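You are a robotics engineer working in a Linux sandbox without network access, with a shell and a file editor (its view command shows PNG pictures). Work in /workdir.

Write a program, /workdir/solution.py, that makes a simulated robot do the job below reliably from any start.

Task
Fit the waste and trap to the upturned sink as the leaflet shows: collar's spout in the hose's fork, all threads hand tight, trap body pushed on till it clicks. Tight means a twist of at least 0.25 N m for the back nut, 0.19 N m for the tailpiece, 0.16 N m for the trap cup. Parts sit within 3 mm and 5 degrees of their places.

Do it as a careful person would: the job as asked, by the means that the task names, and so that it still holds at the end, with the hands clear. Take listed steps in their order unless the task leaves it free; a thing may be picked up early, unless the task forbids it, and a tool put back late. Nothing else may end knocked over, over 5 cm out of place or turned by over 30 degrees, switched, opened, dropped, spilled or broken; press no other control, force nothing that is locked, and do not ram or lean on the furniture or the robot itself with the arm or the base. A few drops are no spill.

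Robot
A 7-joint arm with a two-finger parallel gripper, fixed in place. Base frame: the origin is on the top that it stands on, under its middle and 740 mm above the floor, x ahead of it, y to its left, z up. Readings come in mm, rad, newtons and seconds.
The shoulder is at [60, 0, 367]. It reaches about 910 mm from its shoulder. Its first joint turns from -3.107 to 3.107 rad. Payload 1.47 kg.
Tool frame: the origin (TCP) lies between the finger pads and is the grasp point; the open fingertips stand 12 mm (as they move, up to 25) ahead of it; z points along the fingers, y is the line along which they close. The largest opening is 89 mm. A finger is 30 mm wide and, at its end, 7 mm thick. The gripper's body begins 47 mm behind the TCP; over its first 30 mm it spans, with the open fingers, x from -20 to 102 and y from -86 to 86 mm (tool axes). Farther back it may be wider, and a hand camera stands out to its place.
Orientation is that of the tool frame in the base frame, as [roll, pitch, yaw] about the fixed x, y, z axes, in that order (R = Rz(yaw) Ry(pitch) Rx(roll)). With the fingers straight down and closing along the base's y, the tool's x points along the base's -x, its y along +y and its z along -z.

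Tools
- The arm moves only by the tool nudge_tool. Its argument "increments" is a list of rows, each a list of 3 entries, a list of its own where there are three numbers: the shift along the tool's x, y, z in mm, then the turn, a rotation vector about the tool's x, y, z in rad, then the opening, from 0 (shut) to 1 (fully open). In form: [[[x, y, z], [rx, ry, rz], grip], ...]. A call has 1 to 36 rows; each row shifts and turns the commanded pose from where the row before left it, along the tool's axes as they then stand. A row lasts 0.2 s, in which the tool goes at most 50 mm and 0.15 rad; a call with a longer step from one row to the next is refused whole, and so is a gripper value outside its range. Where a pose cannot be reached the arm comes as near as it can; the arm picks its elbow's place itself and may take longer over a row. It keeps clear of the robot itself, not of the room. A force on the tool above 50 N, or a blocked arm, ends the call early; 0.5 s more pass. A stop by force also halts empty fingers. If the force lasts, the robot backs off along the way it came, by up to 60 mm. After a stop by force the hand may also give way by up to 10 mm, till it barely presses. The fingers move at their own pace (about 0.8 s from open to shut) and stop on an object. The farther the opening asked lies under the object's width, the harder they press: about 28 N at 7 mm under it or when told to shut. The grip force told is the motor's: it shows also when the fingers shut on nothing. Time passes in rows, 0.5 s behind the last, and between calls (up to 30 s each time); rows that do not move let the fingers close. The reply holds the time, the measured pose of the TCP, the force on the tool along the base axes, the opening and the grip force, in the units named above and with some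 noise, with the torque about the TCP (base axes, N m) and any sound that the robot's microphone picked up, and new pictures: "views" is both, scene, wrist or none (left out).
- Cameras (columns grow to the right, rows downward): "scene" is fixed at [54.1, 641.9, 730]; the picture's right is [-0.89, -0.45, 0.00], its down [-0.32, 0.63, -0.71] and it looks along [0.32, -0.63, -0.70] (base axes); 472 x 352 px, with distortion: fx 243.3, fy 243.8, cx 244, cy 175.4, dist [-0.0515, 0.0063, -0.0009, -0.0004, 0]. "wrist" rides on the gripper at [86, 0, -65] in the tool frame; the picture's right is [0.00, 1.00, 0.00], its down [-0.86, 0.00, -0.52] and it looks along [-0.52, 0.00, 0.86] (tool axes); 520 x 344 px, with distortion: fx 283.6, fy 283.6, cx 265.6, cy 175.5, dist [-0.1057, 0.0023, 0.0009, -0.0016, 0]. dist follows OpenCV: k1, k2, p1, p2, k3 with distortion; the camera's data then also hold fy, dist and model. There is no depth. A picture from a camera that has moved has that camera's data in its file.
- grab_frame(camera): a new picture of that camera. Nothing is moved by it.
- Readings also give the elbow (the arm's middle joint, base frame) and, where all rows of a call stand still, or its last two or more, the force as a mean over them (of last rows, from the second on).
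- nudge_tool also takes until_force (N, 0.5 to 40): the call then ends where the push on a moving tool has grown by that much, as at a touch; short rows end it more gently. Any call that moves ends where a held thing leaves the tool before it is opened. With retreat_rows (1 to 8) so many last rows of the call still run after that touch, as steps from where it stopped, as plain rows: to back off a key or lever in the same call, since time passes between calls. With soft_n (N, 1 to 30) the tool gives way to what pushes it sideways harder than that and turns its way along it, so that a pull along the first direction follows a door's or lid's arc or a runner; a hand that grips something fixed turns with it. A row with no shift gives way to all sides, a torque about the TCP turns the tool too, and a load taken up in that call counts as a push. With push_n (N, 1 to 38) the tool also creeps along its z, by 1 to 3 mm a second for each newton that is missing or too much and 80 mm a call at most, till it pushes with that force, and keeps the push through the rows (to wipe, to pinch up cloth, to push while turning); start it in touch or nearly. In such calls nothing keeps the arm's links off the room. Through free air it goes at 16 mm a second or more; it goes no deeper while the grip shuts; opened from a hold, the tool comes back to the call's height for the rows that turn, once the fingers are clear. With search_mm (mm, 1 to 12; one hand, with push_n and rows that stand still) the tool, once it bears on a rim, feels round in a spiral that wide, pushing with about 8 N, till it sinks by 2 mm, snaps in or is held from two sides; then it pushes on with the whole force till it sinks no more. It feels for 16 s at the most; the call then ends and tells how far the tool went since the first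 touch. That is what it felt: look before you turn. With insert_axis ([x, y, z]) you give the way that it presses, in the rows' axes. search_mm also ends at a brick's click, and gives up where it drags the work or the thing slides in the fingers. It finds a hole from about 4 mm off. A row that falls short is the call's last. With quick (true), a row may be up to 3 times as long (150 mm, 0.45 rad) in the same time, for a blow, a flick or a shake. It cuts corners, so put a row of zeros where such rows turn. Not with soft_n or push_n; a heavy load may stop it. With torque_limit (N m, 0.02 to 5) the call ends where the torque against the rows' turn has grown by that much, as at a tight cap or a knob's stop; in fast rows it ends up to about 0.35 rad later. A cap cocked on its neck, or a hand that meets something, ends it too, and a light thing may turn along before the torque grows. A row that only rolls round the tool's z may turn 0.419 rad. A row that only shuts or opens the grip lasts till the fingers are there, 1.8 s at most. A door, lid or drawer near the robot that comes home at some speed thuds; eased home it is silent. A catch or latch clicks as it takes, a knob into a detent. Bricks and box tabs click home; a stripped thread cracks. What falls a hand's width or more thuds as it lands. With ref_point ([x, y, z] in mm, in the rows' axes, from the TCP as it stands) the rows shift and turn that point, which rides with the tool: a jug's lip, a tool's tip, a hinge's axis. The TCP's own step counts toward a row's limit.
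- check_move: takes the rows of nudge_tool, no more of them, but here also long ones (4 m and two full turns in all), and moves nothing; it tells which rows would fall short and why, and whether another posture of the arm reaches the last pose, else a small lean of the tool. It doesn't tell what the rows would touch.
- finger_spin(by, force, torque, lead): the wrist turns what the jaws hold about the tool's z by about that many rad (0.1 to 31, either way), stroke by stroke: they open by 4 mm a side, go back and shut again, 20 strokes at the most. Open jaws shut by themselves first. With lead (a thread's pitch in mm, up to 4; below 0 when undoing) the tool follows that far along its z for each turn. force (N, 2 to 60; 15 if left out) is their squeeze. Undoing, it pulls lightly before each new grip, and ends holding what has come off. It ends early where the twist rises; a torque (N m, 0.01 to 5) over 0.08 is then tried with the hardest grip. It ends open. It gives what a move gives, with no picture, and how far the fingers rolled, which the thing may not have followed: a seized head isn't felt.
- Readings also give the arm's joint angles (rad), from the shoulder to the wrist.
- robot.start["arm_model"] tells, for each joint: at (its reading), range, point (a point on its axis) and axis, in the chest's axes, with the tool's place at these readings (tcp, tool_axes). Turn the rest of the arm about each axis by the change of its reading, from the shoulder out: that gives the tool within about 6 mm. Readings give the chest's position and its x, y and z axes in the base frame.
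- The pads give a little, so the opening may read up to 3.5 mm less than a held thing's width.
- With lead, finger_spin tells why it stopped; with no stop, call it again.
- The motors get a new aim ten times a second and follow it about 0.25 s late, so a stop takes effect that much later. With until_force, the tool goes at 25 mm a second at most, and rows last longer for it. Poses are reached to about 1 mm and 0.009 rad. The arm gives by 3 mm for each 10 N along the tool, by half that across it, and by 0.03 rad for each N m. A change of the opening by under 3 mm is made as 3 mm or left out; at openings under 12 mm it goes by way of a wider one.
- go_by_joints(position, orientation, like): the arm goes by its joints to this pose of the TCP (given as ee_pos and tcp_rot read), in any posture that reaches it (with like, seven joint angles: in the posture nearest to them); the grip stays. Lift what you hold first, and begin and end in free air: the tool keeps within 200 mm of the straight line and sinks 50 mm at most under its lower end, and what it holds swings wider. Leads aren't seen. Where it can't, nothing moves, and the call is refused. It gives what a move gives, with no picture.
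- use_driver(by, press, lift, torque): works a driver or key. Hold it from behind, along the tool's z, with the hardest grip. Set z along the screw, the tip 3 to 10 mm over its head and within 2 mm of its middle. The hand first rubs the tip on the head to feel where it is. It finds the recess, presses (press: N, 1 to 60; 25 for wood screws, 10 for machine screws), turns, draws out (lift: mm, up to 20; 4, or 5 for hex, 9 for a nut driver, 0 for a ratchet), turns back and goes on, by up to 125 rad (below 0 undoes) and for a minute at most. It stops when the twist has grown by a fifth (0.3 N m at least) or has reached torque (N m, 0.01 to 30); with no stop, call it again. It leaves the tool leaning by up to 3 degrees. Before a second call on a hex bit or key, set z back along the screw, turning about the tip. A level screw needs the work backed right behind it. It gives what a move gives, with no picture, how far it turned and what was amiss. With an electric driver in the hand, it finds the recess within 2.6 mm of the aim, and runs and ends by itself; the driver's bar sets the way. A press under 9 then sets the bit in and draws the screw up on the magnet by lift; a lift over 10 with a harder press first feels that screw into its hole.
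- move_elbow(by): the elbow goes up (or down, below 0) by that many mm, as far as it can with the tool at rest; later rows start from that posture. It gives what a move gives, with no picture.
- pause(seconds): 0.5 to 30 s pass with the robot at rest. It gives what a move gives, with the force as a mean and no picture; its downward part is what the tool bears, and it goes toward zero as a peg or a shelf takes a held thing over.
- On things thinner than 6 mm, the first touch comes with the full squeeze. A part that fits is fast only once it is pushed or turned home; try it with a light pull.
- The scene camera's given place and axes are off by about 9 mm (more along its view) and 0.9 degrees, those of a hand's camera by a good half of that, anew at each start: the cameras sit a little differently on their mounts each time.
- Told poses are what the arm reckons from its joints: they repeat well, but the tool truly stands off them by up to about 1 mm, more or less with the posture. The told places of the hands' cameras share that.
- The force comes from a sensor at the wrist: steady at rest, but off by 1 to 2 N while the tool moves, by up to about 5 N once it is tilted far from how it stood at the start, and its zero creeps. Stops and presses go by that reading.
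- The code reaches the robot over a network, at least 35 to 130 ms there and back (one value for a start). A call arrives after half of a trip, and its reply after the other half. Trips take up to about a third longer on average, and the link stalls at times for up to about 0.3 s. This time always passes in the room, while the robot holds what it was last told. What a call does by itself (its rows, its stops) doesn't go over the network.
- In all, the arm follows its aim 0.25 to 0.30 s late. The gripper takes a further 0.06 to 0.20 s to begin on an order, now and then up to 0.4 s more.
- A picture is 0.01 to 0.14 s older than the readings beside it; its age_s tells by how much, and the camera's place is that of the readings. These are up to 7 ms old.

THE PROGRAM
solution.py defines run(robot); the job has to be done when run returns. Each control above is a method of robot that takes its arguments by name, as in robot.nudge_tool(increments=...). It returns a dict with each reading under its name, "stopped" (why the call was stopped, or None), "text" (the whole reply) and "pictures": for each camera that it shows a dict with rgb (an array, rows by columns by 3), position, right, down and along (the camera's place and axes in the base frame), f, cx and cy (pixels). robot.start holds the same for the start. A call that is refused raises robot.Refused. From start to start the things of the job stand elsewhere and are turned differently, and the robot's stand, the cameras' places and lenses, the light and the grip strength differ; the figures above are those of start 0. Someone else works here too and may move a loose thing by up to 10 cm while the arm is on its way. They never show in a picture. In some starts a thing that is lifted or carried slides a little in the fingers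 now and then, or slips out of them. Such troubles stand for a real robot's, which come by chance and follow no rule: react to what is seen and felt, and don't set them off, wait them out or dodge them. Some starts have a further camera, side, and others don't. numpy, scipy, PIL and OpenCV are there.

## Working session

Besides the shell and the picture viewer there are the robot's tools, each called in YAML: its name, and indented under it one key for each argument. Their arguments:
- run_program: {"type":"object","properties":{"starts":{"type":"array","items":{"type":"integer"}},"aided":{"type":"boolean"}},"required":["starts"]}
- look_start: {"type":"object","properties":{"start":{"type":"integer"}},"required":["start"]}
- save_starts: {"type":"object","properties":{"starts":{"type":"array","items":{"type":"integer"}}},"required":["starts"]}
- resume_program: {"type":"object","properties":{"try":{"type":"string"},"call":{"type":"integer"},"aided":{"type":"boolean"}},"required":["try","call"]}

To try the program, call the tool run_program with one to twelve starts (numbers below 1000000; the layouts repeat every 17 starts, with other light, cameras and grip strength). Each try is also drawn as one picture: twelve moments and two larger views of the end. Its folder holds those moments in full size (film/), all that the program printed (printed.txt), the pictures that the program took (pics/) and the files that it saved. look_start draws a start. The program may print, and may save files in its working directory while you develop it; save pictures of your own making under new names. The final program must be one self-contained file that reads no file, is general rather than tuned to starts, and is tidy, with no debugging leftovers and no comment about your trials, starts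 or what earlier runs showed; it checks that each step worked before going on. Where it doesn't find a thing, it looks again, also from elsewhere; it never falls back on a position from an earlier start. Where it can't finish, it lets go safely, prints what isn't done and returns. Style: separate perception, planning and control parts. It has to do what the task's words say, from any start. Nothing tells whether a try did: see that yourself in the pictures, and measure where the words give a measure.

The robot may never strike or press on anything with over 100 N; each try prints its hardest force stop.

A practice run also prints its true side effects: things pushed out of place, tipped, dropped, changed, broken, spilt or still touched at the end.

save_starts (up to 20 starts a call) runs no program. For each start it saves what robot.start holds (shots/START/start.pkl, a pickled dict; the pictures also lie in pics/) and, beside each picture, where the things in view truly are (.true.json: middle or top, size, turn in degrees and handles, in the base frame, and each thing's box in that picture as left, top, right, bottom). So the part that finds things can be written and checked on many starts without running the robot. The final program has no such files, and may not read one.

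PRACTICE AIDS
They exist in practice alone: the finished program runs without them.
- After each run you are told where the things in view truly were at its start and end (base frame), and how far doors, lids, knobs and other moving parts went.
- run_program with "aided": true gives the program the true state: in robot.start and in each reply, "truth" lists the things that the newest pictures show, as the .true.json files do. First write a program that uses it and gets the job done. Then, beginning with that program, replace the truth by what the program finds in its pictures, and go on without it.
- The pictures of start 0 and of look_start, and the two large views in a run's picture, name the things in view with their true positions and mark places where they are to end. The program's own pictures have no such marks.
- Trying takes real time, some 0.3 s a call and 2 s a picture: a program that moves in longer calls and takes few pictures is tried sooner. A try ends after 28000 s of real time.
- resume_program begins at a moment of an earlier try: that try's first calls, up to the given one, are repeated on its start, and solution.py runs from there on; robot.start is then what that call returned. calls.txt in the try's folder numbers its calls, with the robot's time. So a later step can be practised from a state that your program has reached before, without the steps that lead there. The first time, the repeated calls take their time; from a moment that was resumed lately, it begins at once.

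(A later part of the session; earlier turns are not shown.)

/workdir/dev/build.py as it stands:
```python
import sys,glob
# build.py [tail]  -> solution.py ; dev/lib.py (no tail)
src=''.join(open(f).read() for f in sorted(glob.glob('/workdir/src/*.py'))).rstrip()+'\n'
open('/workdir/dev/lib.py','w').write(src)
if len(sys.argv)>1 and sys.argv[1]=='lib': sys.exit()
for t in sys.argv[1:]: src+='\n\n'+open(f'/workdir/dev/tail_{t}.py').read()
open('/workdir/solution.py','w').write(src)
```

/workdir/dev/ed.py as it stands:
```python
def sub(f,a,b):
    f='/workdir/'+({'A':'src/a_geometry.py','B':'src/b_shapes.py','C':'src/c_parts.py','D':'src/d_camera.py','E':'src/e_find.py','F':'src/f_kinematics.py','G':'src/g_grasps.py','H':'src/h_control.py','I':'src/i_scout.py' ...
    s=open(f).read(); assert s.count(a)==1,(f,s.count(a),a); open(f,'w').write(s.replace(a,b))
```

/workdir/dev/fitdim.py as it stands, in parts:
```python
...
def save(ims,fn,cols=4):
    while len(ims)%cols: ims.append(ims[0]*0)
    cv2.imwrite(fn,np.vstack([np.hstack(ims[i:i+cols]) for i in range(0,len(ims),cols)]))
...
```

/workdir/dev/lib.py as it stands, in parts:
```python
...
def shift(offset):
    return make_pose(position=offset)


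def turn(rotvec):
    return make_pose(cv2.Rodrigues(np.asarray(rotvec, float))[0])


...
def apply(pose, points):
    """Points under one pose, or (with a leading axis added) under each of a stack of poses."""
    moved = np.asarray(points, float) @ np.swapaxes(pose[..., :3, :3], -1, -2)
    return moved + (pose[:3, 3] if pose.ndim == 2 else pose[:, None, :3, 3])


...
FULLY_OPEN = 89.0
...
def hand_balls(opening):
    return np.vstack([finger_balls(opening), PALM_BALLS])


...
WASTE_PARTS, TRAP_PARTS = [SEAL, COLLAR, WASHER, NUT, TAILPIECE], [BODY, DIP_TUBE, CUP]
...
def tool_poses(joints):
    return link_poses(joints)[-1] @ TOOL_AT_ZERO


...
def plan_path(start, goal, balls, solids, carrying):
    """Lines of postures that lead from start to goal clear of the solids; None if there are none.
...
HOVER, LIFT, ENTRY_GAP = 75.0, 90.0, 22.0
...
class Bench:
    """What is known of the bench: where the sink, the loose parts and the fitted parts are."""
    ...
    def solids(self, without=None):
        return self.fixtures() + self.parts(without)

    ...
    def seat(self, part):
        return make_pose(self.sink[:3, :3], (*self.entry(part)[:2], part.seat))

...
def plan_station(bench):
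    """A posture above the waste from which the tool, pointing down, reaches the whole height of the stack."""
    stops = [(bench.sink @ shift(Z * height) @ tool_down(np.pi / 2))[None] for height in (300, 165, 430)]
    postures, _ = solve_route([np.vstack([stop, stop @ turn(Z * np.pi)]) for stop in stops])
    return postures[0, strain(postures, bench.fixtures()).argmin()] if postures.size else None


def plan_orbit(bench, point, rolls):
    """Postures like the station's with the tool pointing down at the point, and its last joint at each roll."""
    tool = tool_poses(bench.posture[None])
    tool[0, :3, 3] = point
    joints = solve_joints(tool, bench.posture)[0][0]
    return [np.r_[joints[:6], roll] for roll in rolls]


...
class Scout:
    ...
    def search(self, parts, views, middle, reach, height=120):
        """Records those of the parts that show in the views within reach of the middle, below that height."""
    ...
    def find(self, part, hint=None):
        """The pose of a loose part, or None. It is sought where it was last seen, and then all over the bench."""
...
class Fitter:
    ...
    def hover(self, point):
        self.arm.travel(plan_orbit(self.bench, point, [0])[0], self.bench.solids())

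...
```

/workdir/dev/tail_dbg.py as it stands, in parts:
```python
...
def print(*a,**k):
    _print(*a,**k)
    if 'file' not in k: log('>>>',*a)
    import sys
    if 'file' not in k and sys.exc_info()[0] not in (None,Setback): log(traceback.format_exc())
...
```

```bash
cd /workdir && python3 - <<'E'
from PIL import Image
a=Image.open('runs/051_start116/film.png'); b=Image.open('runs/050_start116/film.png')
p=Image.open('runs/046_start116/pics/157_wrist.png') if 0 else None
import glob
print(sorted(glob.glob('runs/046_start116/pics/1[4-7]*png')))
W=Image.new('RGB',(1280,800))
W.paste(a.crop((640,600,1280,1000)),(0,0)); W.paste(b.crop((640,600,1280,1000)),(640,0))
for i,n in enumerate(['157','159']):
    W.paste(Image.open(f'runs/046_start116/pics/{n}_wrist.png').resize((605,400)),(640*i,400))
W.save('v/a.png')
E
cat src/c_parts.py src/g_grasps.py
```

```text
['runs/046_start116/pics/140_wrist.png', 'runs/046_start116/pics/142_wrist.png', 'runs/046_start116/pics/146_wrist.png', 'runs/046_start116/pics/157_wrist.png', 'runs/046_start116/pics/159_wrist.png', 'runs/046_start116/pics/162_wrist.png', 'runs/046_start116/pics/170_wrist.png', 'runs/046_start116/pics/178_wrist.png']
class Part:
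    """A loose part. Its frame has the origin at the foot of its main axis, and z up as it is fitted."""

    def __init__(self, name, colour, tubes, seat, round_=True):
        self.name, self.colour, self.tubes, self.seat, self.round = name, colour, tubes, seat, round_
        self.hull = np.vstack([tube.hull() for tube in tubes])
        self.centre = (self.hull.min(axis=0) + self.hull.max(axis=0)) / 2
        self.height = self.hull[:, 2].max()
        self.flip = shift(self.centre) @ turn(X * np.pi) @ shift(-self.centre)
        self.inside = self.shell(-3, -0.8, 80)
        rims = [(tube, radius, height, side * tube.axis, sign)
                for tube in tubes if tube.rims
                for radius, sign in ((tube.outer, 1), (tube.inner, -1)) if radius
                for height, side in ((tube.low, -1), (tube.high, 1))]
        points, tangents, outward, sharp = [], [], [], []
        for tube, radius, height, face, sign in rims:
            count = int(radius * 1.5)
            radial = circle(count) @ tube.frame[:3, :3].T
            points.append(tube.rim(radius, height, count))
            tangents.append(np.cross(tube.axis, radial))
            outward.append(sign * radial + face)
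            sharp.append(np.full(count, tube.rims == 'sharp'))
        self.rims = [np.concatenate(rows) for rows in (points, tangents, outward, sharp)]

    def shell(self, low, high, count):
        """Evenly spread points whose distance from the surface lies between low and high."""
        points = np.random.default_rng(0).uniform(self.hull.min(axis=0) - 8, self.hull.max(axis=0) + 8, (6000, 3))
        distance = distance_to([Solid(np.eye(4), self.tubes)], points)
        return spread(points[(distance > low) & (distance < high)], count)

    def solid(self, pose):
        return Solid(pose, self.tubes)

    def middle(self, pose):
        return apply(pose, self.centre)


def spread(points, count):
    """So many of the points, each as far as can be from those before it."""
    chosen, gaps = [], np.full(len(points), np.inf)
    for _ in range(count):
        chosen.append(points[gaps.argmax()])
        gaps = np.minimum(gaps, np.linalg.norm(points - chosen[-1], axis=1))
    return np.array(chosen)


OUTLET = 78.3
BEND = [Tube(0, 17.6, -9.5, 9.5, (OUTLET - 18 + 18 * rise, 0, 57 - 18 * run), (run, 0, rise), rims=None)
        for run, rise, _ in circle(24)[[1, 3, 5]]]

SEAL = Part('waste seal', 'black', [Tube(22.5, 29, 1, 7)], seat=138)
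COLLAR = Part('overflow collar', 'pale',
              [Tube(22.8, 28.9, 0.4, 21.6), Tube(0, 7.8, 27, 55.6, (0, 0, 11), X)], seat=146, round_=False)
WASHER = Part('fibre washer', 'red', [Tube(22.7, 29, 0.4, 3.6)], seat=168)
NUT = Part('back nut', 'blue', [Tube(22.8, 28.6, 0.5, 13.5)], seat=172)
TAILPIECE = Part('tailpiece', 'pale',
                 [Tube(22, 27.7, 0.4, 15), Tube(16.8, 23, 11, 15.4, rims=None), Tube(16.8, 20, 15.4, 65.6)], seat=188)
BODY = Part('trap body', 'pale',
            [Tube(21.5, 26, 0, 21.5), Tube(14, 24, 20, 30, rims=None), Tube(23, 29, 20.6, 58),
             Tube(21.5, 24.8, 29, 69.8), Tube(0, 17.6, 25, OUTLET - 18, (0, 0, 39), X, rims=None), *BEND,
             Tube(16.2, 20.5, 58.6, 83.6, (OUTLET, 0, 0))], seat=234, round_=False)
DIP_TUBE = Part('dip tube', 'dark', [Tube(10.3, 12.8, 0.3, 71.7)], seat=258)
CUP = Part('trap cup', 'pale',
           [Tube(25.5, 29.4, 0.2, 43.6), Tube(0, 28.4, 42.6, 47.5, rims='round'),
            Tube(0, 24.5, 42.6, 49.5, rims='round')], seat=292)
WASTE_PARTS, TRAP_PARTS = [SEAL, COLLAR, WASHER, NUT, TAILPIECE], [BODY, DIP_TUBE, CUP]

# How far above its seat a part stops when it is set on: on its thread or its catch, or, for the seal, where
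# the finger inside it meets the waste.
STAND_OFF = {SEAL: WASTE_TOP - SEAL.seat, NUT: 12, TAILPIECE: 9, BODY: 1.5, CUP: 9}
# The twist to which the threads are tightened (N m). The tailpiece is made tighter than the cup, which twists it.
TWISTS = {NUT: 0.45, TAILPIECE: 0.5, CUP: 0.3}
PITCH = 3.0


Hold = namedtuple('Hold', 'point width bites leans cost sides', defaults=[0, (0,)])
LEANS = tuple(range(0, 181, 15))
WALL_WIDTH, WALL = 11.5, (-22.9, 22.9)

# Where each part may be held: a point on an axis, the width there, how far the fingertips may reach
# past that point, how far the tool may lean off the axis (degrees), how unsteady the hold is, and how far
# beside the axis the tool stands to pinch a ring's wall. A part is fitted in its first hold; the others only
# get it out of awkward places. The seal is too soft for a grip across it.
HOLDS = {
    SEAL: [Hold((0, 0, 4), WALL_WIDTH, (2.5, 1), LEANS[:1], 0, WALL),
           Hold((0, 0, 4), WALL_WIDTH, (2.5, 0), LEANS[:3], 1, WALL)],
    COLLAR: [Hold((0, 0, 11), 57, (7, 2), LEANS[:7]), Hold((0, 0, 16), WALL_WIDTH, (4,), LEANS[:2], 1, WALL)],
    WASHER: [Hold((0, 0, 2), 57, (3.5, 2), LEANS[:7]), Hold((0, 0, 2), WALL_WIDTH, (3, 1.5), LEANS[:3], 1, WALL)],
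    NUT: [Hold((0, 0, 7), 56.5, (4, 1), LEANS[:7]), Hold((0, 0, 8), WALL_WIDTH, (3,), LEANS[:2], 1, WALL)],
    TAILPIECE: [Hold((0, 0, 48), 39, (12, 6), LEANS[:9]), Hold((0, 0, 8), 54.5, (8, 4), LEANS[3:], 1)],
    BODY: [Hold((0, 0, 50), 57, (14,), LEANS[:1]), Hold((0, 0, 75), 48.5, (10, 7), LEANS[3:9]),
           Hold((OUTLET, 0, 75), 40, (10, 7), LEANS[:9], 0.7), Hold((0, 0, 3), 51, (10, 7), LEANS[5:10], 3)],
    DIP_TUBE: [Hold((0, 0, 62), 25, (9, 4, 2), LEANS[:8])],
    CUP: [Hold((0, 0, 32), 57.5, (13, 6), LEANS[:9]), Hold((0, 0, 12), 57.5, (10, 4), LEANS[3:], 1)],
}
REVERSIBLE = (SEAL, WASHER, NUT, DIP_TUBE)
FASTENED = (NUT, TAILPIECE, BODY, CUP)
HOVER, LIFT, ENTRY_GAP = 75.0, 90.0, 22.0
# How far the arm gives without harm when the closing fingertips bear on something.
GIVE = 2.0

# pose: the tool in the part's frame; final: whether the part can be fitted in this grasp
Grasp = namedtuple('Grasp', 'pose width final cost')
# pose: where the part goes; rise: how far above it the part is brought first; spot: the resting spot, if it is one;
# detour: a cost for the further grasps that it takes from there
Place = namedtuple('Place', 'pose rise spot detour', defaults=[None, 0])


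def opening_for(width):
    """The opening with which the fingers go around, and let go of, a thing of that width."""
    return max(width + 11, 27)


def hold_pose(hold, heading, lean=0.0, side=0.0, bite=None):
    ahead = (hold.bites[0] if bite is None else bite) - fingertip(hold.width)
    return shift(hold.point) @ tool_down(heading) @ shift(Y * side) @ turn((X if side else Y) * lean) @ shift(Z * ahead)


@lru_cache(maxsize=None)
def grasps_on(part):
    """All grasps of the part in which the hand touches it with the pads alone."""
    grasps = []
    for hold in HOLDS[part]:
        leans = np.radians(sorted({sign * lean for lean in hold.leans for sign in (-1, 1)}))
        options = []
        for heading, lean, side, bite in product(np.radians(np.arange(0, 360, 15)), leans, hold.sides, hold.bites):
            final = hold is HOLDS[part][0] and (lean == 0 or part not in FASTENED)
            shallow = hold.bites.index(bite) * (2.0 if part is BODY else 0.7)
            cost = hold.cost + shallow + min(0.5 * abs(lean), 0.6) + 0.3 * (lean != 0) + 4 * (not final)
            options.append(Grasp(hold_pose(hold, heading, lean, side, bite), hold.width, final, cost))
        poses, balls = np.array([grasp.pose for grasp in options]), hand_balls(opening_for(hold.width))
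        gaps = np.min([ball_clearance(poses @ shift(-Z * back), balls, [part.solid(np.eye(4))])
                       for back in (0, 15, 30)], axis=0)
        grasps += [grasp for grasp, gap in zip(options, gaps) if gap > 2.5]
    return grasps


def carried_balls(part, grasp):
    """Balls that cover the hand and the part in it."""
    return np.vstack([hand_balls(grasp.width), np.c_[apply(inverse(grasp.pose), part.inside[:40]), np.full(40, 4)]])


def headings(pose, count):
    return [shift(pose[:3, 3]) @ turn(Z * angle) @ make_pose(pose[:3, :3])
            for angle in np.linspace(0, 2 * np.pi, count, endpoint=False)]


def resting_poses(part, grasp):
    """How a held part may be set down about the origin, each with its detour: upright, lying or upside down."""
    if part is BODY:
        turns = [(X * np.pi / 2, 3), (-X * np.pi / 2, 3)]
    else:
        turns = [(grasp.pose[:3, 1] * quarters * np.pi / 2, 5 * abs(quarters)) for quarters in (0, 1, -1, 2)]
    for rotvec, detour in turns if part.height > 30 else turns[:1]:
        pose = turn(rotvec) @ shift(-part.centre)
        yield shift(-Z * apply(pose, part.hull)[:, 2].min()) @ pose, detour


class Bench:
    """What is known of the bench: where the sink, the loose parts and the fitted parts are."""

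    def __init__(self, sink):
        self.sink, self.loose, self.fitted = sink, {}, {}
        self.posture, self.spots = None, list(RESTING_SPOTS)
        self.seen_leaflet = None

    @property
    def leaflet(self):
        return self.seen_leaflet or Solid(self.sink, LEAFLET_ZONE)

    def fixtures(self):
        return [Solid(self.sink, STEEL + CLAMPS + WOODWORK + WALLS), Solid(np.eye(4), ROBOT_STAND), self.leaflet]

    def parts(self, without=None):
        return [part.solid(pose) for part, pose in {**self.loose, **self.fitted}.items() if part is not without]

    def solids(self, without=None):
        return self.fixtures() + self.parts(without)

    def blockers(self, part):
        """What may hide the part from the camera."""
        return [Solid(self.sink, SIGHT_BLOCKERS), Solid(np.eye(4), ROBOT_STAND)] + self.parts(part)

    def entry(self, part):
        """The middle of the rim that the part has to go over or into."""
        host = {BODY: TAILPIECE, DIP_TUBE: BODY, CUP: BODY}.get(part)
        return apply(self.fitted[host], Z * host.height) if host else apply(self.sink, Z * WASTE_TOP)

    def seat(self, part):
        return make_pose(self.sink[:3, :3], (*self.entry(part)[:2], part.seat))

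    def on_stack(self, part, pose):
        """Whether the part stands about upright over the waste."""
        return np.linalg.norm(pose[:2, 3] - self.entry(part)[:2]) < 15 and abs(pose[2, 2]) > 0.9

    def lift(self, part, pose):
        """How far the part stands above its seat."""
        return part.middle(pose)[2] - part.centre[2] - part.seat

    def is_seated(self, part, pose):
        seat = self.seat(part)
        turned = np.arccos(min(abs(pose[2, 2]), 1)) if part.round else np.linalg.norm(rotvec_of(inverse(seat) @ pose))
        return np.linalg.norm(part.middle(pose) - part.middle(seat)) < 3 and turned < np.radians(4.5)

    def is_threaded_on(self, part, pose, margin):
        """Whether the part stands on its thread, no higher than the margin above the thread's start."""
        return part in TWISTS and self.on_stack(part, pose) and self.lift(part, pose) < STAND_OFF[part] + margin

    def is_caught(self, part, pose):
        """Whether the part is a flat ring that hangs on the waste above its seat."""
        return part in (SEAL, WASHER) and self.on_stack(part, pose) and part.middle(pose)[2] < WASTE_TOP

    def places(self, part, grasp):
        """Where the part may go: onto the stack, or else to a free spot where the hand can take it anew.

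        The nut and the trap body can also wait on the stack, turned any way.
        """
        places, final = [], grasp.final
        if final or part in (NUT, BODY):
            pose = shift(Z * STAND_OFF.get(part, 0)) @ self.seat(part)
            rise = self.entry(part)[2] + ENTRY_GAP - pose[2, 3]
            places += [Place(option, rise) for option in headings(pose, 1 if final and not part.round else 24)]
        for spot in [] if final else self.spots:
            pose = shift(apply(self.sink, spot))
            if distance_to(self.parts(part), pose[:3, 3] + 20 * Z, 90.0) > 75:
                places += [Place(option @ resting, 40, spot, detour + 1 + (spot[2] < SINK_TOP))
                           for resting, detour in resting_poses(part, grasp) for option in headings(pose, 12)]
        return places


def plan_station(bench):
    """A posture above the waste from which the tool, pointing down, reaches the whole height of the stack."""
    stops = [(bench.sink @ shift(Z * height) @ tool_down(np.pi / 2))[None] for height in (300, 165, 430)]
    postures, _ = solve_route([np.vstack([stop, stop @ turn(Z * np.pi)]) for stop in stops])
    return postures[0, strain(postures, bench.fixtures()).argmin()] if postures.size else None


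def plan_orbit(bench, point, rolls):
    """Postures like the station's with the tool pointing down at the point, and its last joint at each roll."""
    tool = tool_poses(bench.posture[None])
    tool[0, :3, 3] = point
    joints = solve_joints(tool, bench.posture)[0][0]
    return [np.r_[joints[:6], roll] for roll in rolls]


Placing = namedtuple('Placing', 'place joints cost')


def plan_placing(bench, part, grasp):
    """The best place for a part held in that grasp, with the posture above it; None if there is none."""
    places = [place for place in bench.places(part, grasp) if (place.pose @ grasp.pose)[2, 2] < 0.3]
    if not places:
        return None
    tools = np.array([place.pose @ grasp.pose for place in places])
    above = np.array([shift(Z * place.rise) for place in places]) @ tools
    lowest = np.array([shift(Z * (8 if place.spot else 3)) for place in places]) @ tools
    solids, balls = bench.solids(part), hand_balls(opening_for(grasp.width))
    way = [lowest, lowest @ shift(-30 * Z), tools @ shift(-HOVER * Z), (tools + above) / 2]
    gaps = np.min([ball_clearance(step, balls, solids) for step in way], axis=0)
    free = np.flatnonzero(gaps > 1)
    postures, routes = solve_route([above[free], tools[free], tools[free] @ shift(-HOVER * Z)])
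    if not len(routes):
        return None
    chosen, joints = free[routes], postures[0]
    detours = np.array([place.detour for place in places])
    costs = strain(postures, solids) + (detours + ramp(gaps, 12, 0) + 0.5 * (1 + tools[:, 2, 2]))[chosen]
    costs += 0.2 * np.abs(joints[:, 6] + 2.4) if grasp.final and part in TWISTS else 0.03 * np.abs(joints[:, 6])
    costs += grasp.final * ramp(np.abs(joints[:, 2] - bench.posture[2]), 0.3, 0.6)
    best = costs.argmin()
    return Placing(places[chosen[best]], joints[best], costs[best]) if np.isfinite(costs[best]) else None


Picking = namedtuple('Picking', 'pose grasp joints cost')


def plan_picking(bench, part, pose, tried):
    """The best grasp of a loose part, with the posture from which to go down to it; None if there is none.

    Tool poses like those already tried in vain come last.
    """
    options = [(option, grasp) for option in [pose] + [pose @ part.flip] * (part in REVERSIBLE)
               for grasp in grasps_on(part) if (option @ grasp.pose)[2, 2] < -0.15]
    if not options:
        return None
    tools = np.array([option @ grasp.pose for option, grasp in options])
    widths = np.array([grasp.width for _, grasp in options])
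    solids, gaps = bench.solids(part), np.zeros(len(options))
    for width in set(widths):
        some, balls = tools[widths == width], hand_balls(opening_for(width))
        way = [some @ shift(-Z * back) for back in (0, 12, 35, HOVER)] + [shift(Z * up) @ some for up in (20, 55)]
        shut = ball_clearance(some, finger_balls(width), solids) + GIVE
        gaps[widths == width] = np.min([ball_clearance(step, balls, solids) for step in way] + [shut], axis=0)
    costs = np.array([grasp.cost for _, grasp in options]) + 1.5 * ramp(gaps, 7, 0) + 0.7 * (1 + tools[:, 2, 2])
    for tool in tried:
        costs += 2 * ramp(np.linalg.norm(rotvec_of(inverse(tool) @ tools), axis=1), 0.8, 0)
    wrists = apply(tools, [-250 * Z])[:, 0] - JOINT_POINTS[0]
    free = np.flatnonzero((gaps > 0.2) & (np.linalg.norm(wrists, axis=1) < 730))
    free = free[np.argsort(costs[free])[:250]]
    postures, routes = solve_route([tools[free] @ shift(-Z * HOVER), tools[free], shift(Z * LIFT) @ tools[free]])
    if not len(routes):
        return None
    costs = costs[free[routes]] + strain(postures, solids)
    best, placings = Picking(None, None, None, np.inf), {}
    for solution in np.argsort(costs):
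        if costs[solution] >= best.cost or len(placings) > 20:
            break
        option, grasp = options[free[routes[solution]]]
        key = tuple(np.round(grasp.pose[2] if part.round else grasp.pose.ravel(), 2))
        if key not in placings:
            placings[key] = plan_placing(bench, part, grasp)
        if placings[key] and costs[solution] + placings[key].cost < best.cost:
            best = Picking(option, grasp, postures[0, solution], costs[solution] + placings[key].cost)
    return best if best.grasp else None
```

View /workdir/v/a.png

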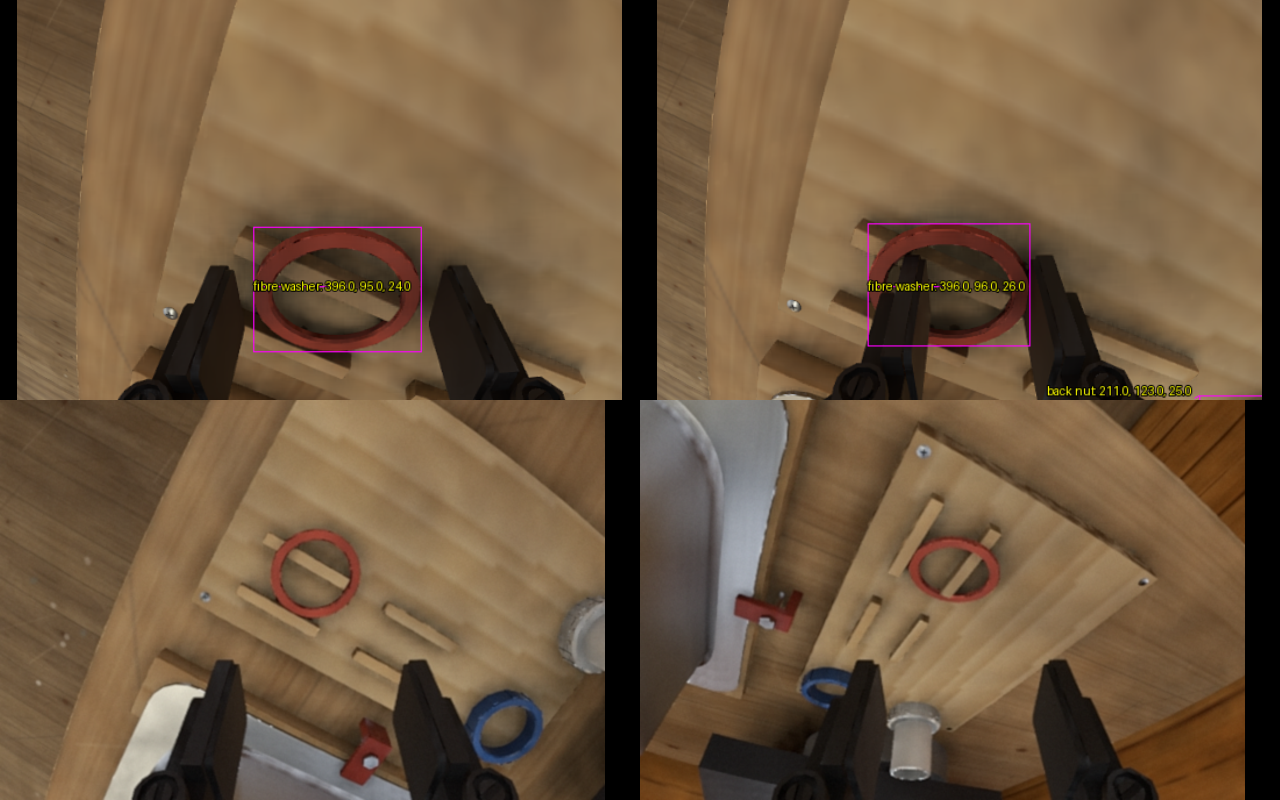

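```bash
cd /workdir && python3 - <<'E'
import glob,collections,numpy as np,re
M=collections.defaultdict(list); H=collections.Counter()
for d in sorted(glob.glob('runs/*/log.txt')):
    tw=[]
    for l in open(d):
        m=re.search(r'twist (-?[\d.]+) j7',l)
        if m: tw.append(float(m.group(1)))
        if 'heard' in l: H[l[l.find('heard'):].split('|')[0].strip()[:50]]+=1
        if '>>>' in l and ': fitted' in l and tw: M[l.split('>>>')[1].split(':')[0].strip()].append(max(tw)); tw=[]
for k,v in M.items(): print(k,len(v),np.percentile(v,[0,10,50,90,100]).round(2), np.round(v[-20:],2))
print(H)
E
sed -n 1,150p src/b_shapes.py | grep -n -A14 "^WOODWORK\|^def finger_balls\|^def fingertip"; grep -n -A22 "def finger_balls" src/f_*.py
```

```text
back nut 54 [0.44 0.46 0.51 0.64 0.78] [0.45 0.59 0.46 0.48 0.59 0.67 0.54 0.52 0.51 0.48 0.73 0.58 0.66 0.48
 0.6  0.51 0.58 0.49 0.51 0.49]
tailpiece 52 [0.49 0.52 0.64 0.74 0.88] [0.54 0.52 0.67 0.52 0.64 0.69 0.56 0.59 0.64 0.55 0.54 0.73 0.66 0.6
 0.56 0.58 0.78 0.72 0.64 0.51]
trap cup 43 [0.27 0.35 0.63 0.92 1.21] [0.51 1.15 0.78 0.45 0.63 0.63 0.51 0.39 0.51 0.43 0.9  0.75 0.68 0.54
 0.75 0.81 0.86 0.56 0.73 0.92]
Counter({'heard: snap': 46, 'heard: thud': 33, 'heard: thud, thud': 4})
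97:WOODWORK = [TABLE, *BOARDS, Box((-205, -165), (-175, 175), (0, 18)), Box((165, 205), (-175, 175), (0, 18)),
98-            *(Box((x - 4, x + 4), (y - 30, y + 30), (10, 26)) for x in (-319, -281) for y in (-25, -115)),
99-            Tube(0, 18.5, 10, 34, (300, -25, 0)), Box((351, 371), (-45, -5), (10, 40))]
100-SIGHT_BLOCKERS = [Box((-150, 150), (-120, 120), (0, SINK_TOP), 40), WASTE, *STEEL[4:], *CLAMPS]
101-# Where loose parts may stand that are not on record.
102-UNSEEN, CLUTTER = Box((-520, 520), (-220, 160), (0, 85)), Box((-2000, 2000), (-2000, 2000), (0, 75))
103-FULL_STACK = Box((-32, 102), (-32, 32), (0, 345))
104-RESTING_SPOTS = [(-385, -110, 18), (-385, -25, 18), (-385, 65, 18), (390, -110, 18), (390, 65, 18), (-108, 0, SINK_TOP)]
105-# The leaflet leans back from its lower edge, somewhere in its zone. Its own frame lies in the sheet, on that edge.
106-LEAFLET_ZONE = [Box((0, 680), (270, 520), (0, 290)), Box((200, 680), (200, 300), (0, 200))]
107-LEAFLET, LEAFLET_LEAN = Box((-222, 222), (-10, 140), (-40, 318)), np.radians(30)
108-WALLS = [Box((-800, 800), (620, 700), (0, 1500)), Box((-800, -710), (-800, 700), (0, 1500))]
109-ROBOT_STAND = [Box((-130, 142), (-133, 212), (0, 100)), Tube(0, 66, 100, 400, (60, 0, 0)),
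110-               Tube(0, 33, 100, 1500, (-100, 172, 0))]
111-
--
118:def fingertip(opening):
119-    """How far the fingertips stand ahead of the TCP: they swing forward as they close."""
120-    return np.sqrt(55 ** 2 - (35.465 - (FULLY_OPEN - opening) / 2) ** 2) - 30.04
121-
122-
123-def finger_shapes(opening):
124-    half, tip = opening / 2, fingertip(opening)
125-    return [Box((-x, x), sorted((side * (half + near), side * (half + far))), (tip + back, tip + front))
126-            for side in (-1, 1)
127-            for x, near, far, back, front in ((15, 0, 7, -18, 0), (15, 0, 12, -38, -18),
128-                                              (17, 2, 22, -52, -38), (17, 4, 36, -70, -52))]
129-
130-
131:def finger_balls(opening):
132-    """Balls (x, y, z, radius) that cover both fingers."""
133-    half, tip = opening / 2, fingertip(opening)
134-    rows = [(3.5, -3.5, 3.5, 5), (3.5, -10, 3.5, 5), (4.5, -17, 4.5, 4), (6, -26, 6, 3), (7, -35, 7, 3),
135-            (12, -45, 10, 2), (22, -58, 13, 2), (26, -70, 14, 2)]
136-    return np.array([(x, side * (half + out), tip + back, radius)
137-                     for side in (-1, 1) for out, back, radius, count in rows
138-                     for x in np.linspace(-1, 1, count) * max(15 - radius, 4)])
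139-
140-
141-PALM_BALLS = np.array([(0, y, -68, 21) for y in (-36, -18, 0, 18, 36)]
142-                      + [(0, y, z, r) for y in (-26, 0, 26) for z, r in ((-98, 28), (-130, 36))]
143-                      + [(0, 0, -170, 50), (-44, 0, -84, 19), (-44, 0, -106, 19),
144-                         (90, 0, -72, 22), (98, 0, -86, 25), (68, 0, -104, 12), (48, 0, -116, 12)], float)
145-
```

```bash
cd /workdir && grep -n "^FULLY_OPEN" src/*.py; cat > solution.py <<'E'
def run(robot):
    r=robot.nudge_tool(increments=[[[0,0,0],[0,0,0],51/88.8]],views='none')
    print(r['ee_pos'],r['width'],r['ft_force'],r['stopped'])
E
```

```text
src/b_shapes.py:114:FULLY_OPEN = 89.0
```

resume_program:
  try: "046_start116"
  call: 123

```text
start 116: the program ran to its end; ended at 247 s after 1 calls; force stops 0; side effects: sk washer is still touched; picture: runs/052_start116/film.png
truly, at the start (base frame, mm): waste seal middle [320.0, 96.0, 30.0], turned 91.0 degrees; overflow collar middle [385.0, -18.0, 29.0], turned -58.0 degrees; fibre washer middle [396.0, 95.0, 24.0], turned 92.0 degrees; dip tube middle [143.0, 628.0, 36.0], turned -8.0 degrees; back nut middle [211.0, 123.0, 25.0], turned 91.0 degrees; tailpiece middle [194.0, 27.0, 51.0], turned 56.0 degrees; trap body middle [229.0, 693.0, 43.0], turned -2.0 degrees; trap cup middle [428.0, 641.0, 44.0], turned 138.0 degrees
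truly, at the end (base frame, mm): overflow collar middle [290.0, 424.0, 157.0], turned 89.0 degrees; fibre washer middle [396.0, 94.0, 25.0], turned 94.0 degrees; dip tube middle [143.0, 628.0, 36.0], turned -8.0 degrees; back nut middle [211.0, 123.0, 25.0], turned 91.0 degrees; tailpiece middle [194.0, 27.0, 51.0], turned 56.0 degrees; trap body middle [229.0, 693.0, 43.0], turned -2.0 degrees; trap cup middle [428.0, 641.0, 44.0], turned 138.0 degrees
[393.2, 94.9, 45.1] 56.8 [-1.2, -1.9, 3.7] None
```

```bash
cd /workdir && cat > solution.py <<'E'
def run(robot):
    for w in (51,48,43):
        r=robot.nudge_tool(increments=[[[0,0,0],[0,0,0],w/89]],views='none')
        print(w,r['ee_pos'],r['width'],r['gripper_force'],r['ft_force'],r['stopped'])
    r=robot.nudge_tool(increments=[[[0,0,-8],[0,0,0],w/89]]*4,views='none')
    print(w,r['ee_pos'],r['width'],r['gripper_force'],r['ft_force'],r['stopped'])
E
```

```text
(no output)
```

resume_program:
  try: "046_start116"
  call: 123

```text
start 116: the program ran to its end; ended at 251 s after 4 calls; force stops 0; side effects: sk washer is still touched; picture: runs/053_start116/film.png
truly, at the start (base frame, mm): waste seal middle [320.0, 96.0, 30.0], turned 91.0 degrees; overflow collar middle [385.0, -18.0, 29.0], turned -58.0 degrees; fibre washer middle [396.0, 95.0, 24.0], turned 92.0 degrees; dip tube middle [143.0, 628.0, 36.0], turned -8.0 degrees; back nut middle [211.0, 123.0, 25.0], turned 91.0 degrees; tailpiece middle [194.0, 27.0, 51.0], turned 56.0 degrees; trap body middle [229.0, 693.0, 43.0], turned -2.0 degrees; trap cup middle [428.0, 641.0, 44.0], turned 138.0 degrees
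truly, at the end (base frame, mm): overflow collar middle [290.0, 424.0, 157.0], turned 89.0 degrees; fibre washer middle [391.0, 95.0, 55.0], turned 94.0 degrees; dip tube middle [143.0, 628.0, 36.0], turned -8.0 degrees; back nut middle [211.0, 123.0, 25.0], turned 91.0 degrees; tailpiece middle [194.0, 27.0, 51.0], turned 56.0 degrees; trap body middle [229.0, 693.0, 43.0], turned -2.0 degrees; trap cup middle [428.0, 641.0, 44.0], turned 138.0 degrees
51 [393.2, 94.9, 45.1] 56.8 16.3 [-1.2, -1.9, 3.7] None
48 [393.2, 94.7, 45.0] 56.8 22.6 [-0.7, -1.8, 3.1] None
43 [393.1, 94.6, 45.1] 56.8 27.4 [-1.0, -1.6, 3.4] None
43 [387.4, 96.1, 75.6] 56.8 28.3 [0.0, -0.5, -0.5] None
```

```bash
cd /workdir && sed -i 's/(51,48,43)/(51,43)/' solution.py
```

```text
(no output)
```

resume_program:
  try: "046_start116"
  call: 123

```text
start 116: the program ran to its end; ended at 250 s after 3 calls; force stops 0; side effects: sk washer is still touched; picture: runs/054_start116/film.png
truly, at the start (base frame, mm): waste seal middle [320.0, 96.0, 30.0], turned 91.0 degrees; overflow collar middle [385.0, -18.0, 29.0], turned -58.0 degrees; fibre washer middle [396.0, 95.0, 24.0], turned 92.0 degrees; dip tube middle [143.0, 628.0, 36.0], turned -8.0 degrees; back nut middle [211.0, 123.0, 25.0], turned 91.0 degrees; tailpiece middle [194.0, 27.0, 51.0], turned 56.0 degrees; trap body middle [229.0, 693.0, 43.0], turned -2.0 degrees; trap cup middle [428.0, 641.0, 44.0], turned 138.0 degrees
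truly, at the end (base frame, mm): overflow collar middle [290.0, 424.0, 157.0], turned 89.0 degrees; fibre washer middle [391.0, 95.0, 55.0], turned 94.0 degrees; dip tube middle [143.0, 628.0, 36.0], turned -8.0 degrees; back nut middle [211.0, 123.0, 25.0], turned 91.0 degrees; tailpiece middle [194.0, 27.0, 51.0], turned 56.0 degrees; trap body middle [229.0, 693.0, 43.0], turned -2.0 degrees; trap cup middle [428.0, 641.0, 44.0], turned 138.0 degrees
51 [393.2, 94.9, 45.1] 56.8 16.3 [-1.2, -1.9, 3.7] None
43 [393.2, 94.7, 45.0] 56.8 27.9 [-0.8, -1.8, 3.2] None
43 [388.1, 95.7, 75.5] 56.8 26.9 [-0.1, -0.7, -0.4] None
```

```bash
cd /workdir && sed -i 's/(51,43)/(43,)/' solution.py
```

```text
(no output)
```

resume_program:
  try: "046_start116"
  call: 123

```text
start 116: the program ran to its end; ended at 248 s after 2 calls; force stops 0; side effects: sk washer is still touched; picture: runs/055_start116/film.png
truly, at the start (base frame, mm): waste seal middle [320.0, 96.0, 30.0], turned 91.0 degrees; overflow collar middle [385.0, -18.0, 29.0], turned -58.0 degrees; fibre washer middle [396.0, 95.0, 24.0], turned 92.0 degrees; dip tube middle [143.0, 628.0, 36.0], turned -8.0 degrees; back nut middle [211.0, 123.0, 25.0], turned 91.0 degrees; tailpiece middle [194.0, 27.0, 51.0], turned 56.0 degrees; trap body middle [229.0, 693.0, 43.0], turned -2.0 degrees; trap cup middle [428.0, 641.0, 44.0], turned 138.0 degrees
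truly, at the end (base frame, mm): overflow collar middle [290.0, 424.0, 157.0], turned 89.0 degrees; fibre washer middle [392.0, 96.0, 55.0], turned 94.0 degrees; dip tube middle [143.0, 628.0, 36.0], turned -8.0 degrees; back nut middle [211.0, 123.0, 25.0], turned 91.0 degrees; tailpiece middle [194.0, 27.0, 51.0], turned 56.0 degrees; trap body middle [229.0, 693.0, 43.0], turned -2.0 degrees; trap cup middle [428.0, 641.0, 44.0], turned 138.0 degrees
43 [393.2, 94.9, 44.9] 56.8 27.9 [-1.3, -1.2, 4.2] None
43 [388.2, 96.2, 75.3] 56.8 28.6 [-0.2, -0.6, -0.4] None
```

```bash
cd /workdir/dev && python3 - <<'E'
from ed import sub
sub('J','''    def record(self, load):''','''    def stand_clear(self):
        """Parks the hand well above the work."""
        self.hover(apply(self.bench.sink, Z * PARKING_HEIGHT))

    def record(self, load):''')
sub('J','''            print(f'{left.pop(0).name}: fitted')
''','''            print(f'{left.pop(0).name}: fitted')
        fitter.stand_clear()
''')
sub('G','''HOVER, LIFT, ENTRY_GAP = 75.0, 90.0, 22.0''','''HOVER, LIFT, ENTRY_GAP, PARKING_HEIGHT = 75.0, 90.0, 22.0, 480.0''')
E
cd .. && python3 dev/build.py && diff solution.py v/solution_run045.py; cd dev && python3 - <<'E'
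from lib import *
for x,y,a in [(290,110,90),(340,260,90),(424,-57,45),(340,160,90),(354,-127,45),(340,360,90),(495,14,45),(360,-340,0),(340,210,90),(290,410,90),(340,110,90)]:
    b=Bench(shift((x,y,0))@turn(Z*np.radians(a))); b.posture=plan_station(b)
    for p in WASTE_PARTS+TRAP_PARTS: b.fitted[p]=b.seat(p)
    ok=[]
    for r in (1.57,-1.57):
        q0=plan_orbit(b,(x,y,391.5),[r])[0]; q=plan_orbit(b,(x,y,480),[0])[0]
        L=plan_path(q0,q,hand_balls(FULLY_OPEN),b.solids(),False); ok.append(L and len(L))
    print((x,y,a),ok,(q-q0).round(2),tool_poses(q[None])[0,:3,3].round(1))
E
```

```text
1009c1009
< HOVER, LIFT, ENTRY_GAP, PARKING_HEIGHT = 75.0, 90.0, 22.0, 480.0
---
> HOVER, LIFT, ENTRY_GAP = 75.0, 90.0, 22.0
1650,1653d1649
<     def stand_clear(self):
<         """Parks the hand well above the work."""
<         self.hover(apply(self.bench.sink, Z * PARKING_HEIGHT))
< 
1884d1879
<         fitter.stand_clear()
(290, 110, 90) [1, 1] [ 0.    0.06 -0.   -0.29 -0.    0.23  1.57] [290. 110. 480.]
(340, 260, 90) [1, 1] [-0.    0.02  0.   -0.27  0.    0.25  1.57] [340. 260. 480.]
(424, -57, 45) [1, 1] [-0.    0.02 -0.   -0.27 -0.    0.25  1.57] [424. -57. 480.]
(340, 160, 90) [1, 1] [ 0.    0.03 -0.   -0.28 -0.    0.24  1.57] [340. 160. 480.]
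(354, -127, 45) [1, 1] [ 0.03  0.05  0.06 -0.27  0.06  0.23  1.57] [ 354. -127.  480.]
(340, 360, 90) [1, 1] [ 0.    0.02  0.   -0.27  0.    0.25  1.57] [340. 360. 480.]
(495, 14, 45) [1, 1] [-0.    0.02  0.   -0.27 -0.    0.25  1.57] [495.  14. 480.]
(360, -340, 0) [1, 1] [-0.    0.02 -0.   -0.27 -0.    0.25  1.57] [ 360. -340.  480.]
(340, 210, 90) [1, 1] [ 0.    0.02 -0.   -0.27 -0.    0.25  1.57] [340. 210. 480.]
(290, 410, 90) [1, 1] [ 0.    0.02  0.   -0.27  0.    0.26  1.57] [290. 410. 480.]
(340, 110, 90) [1, 1] [ 0.    0.04  0.   -0.28  0.    0.24  1.57] [340. 110. 480.]
```

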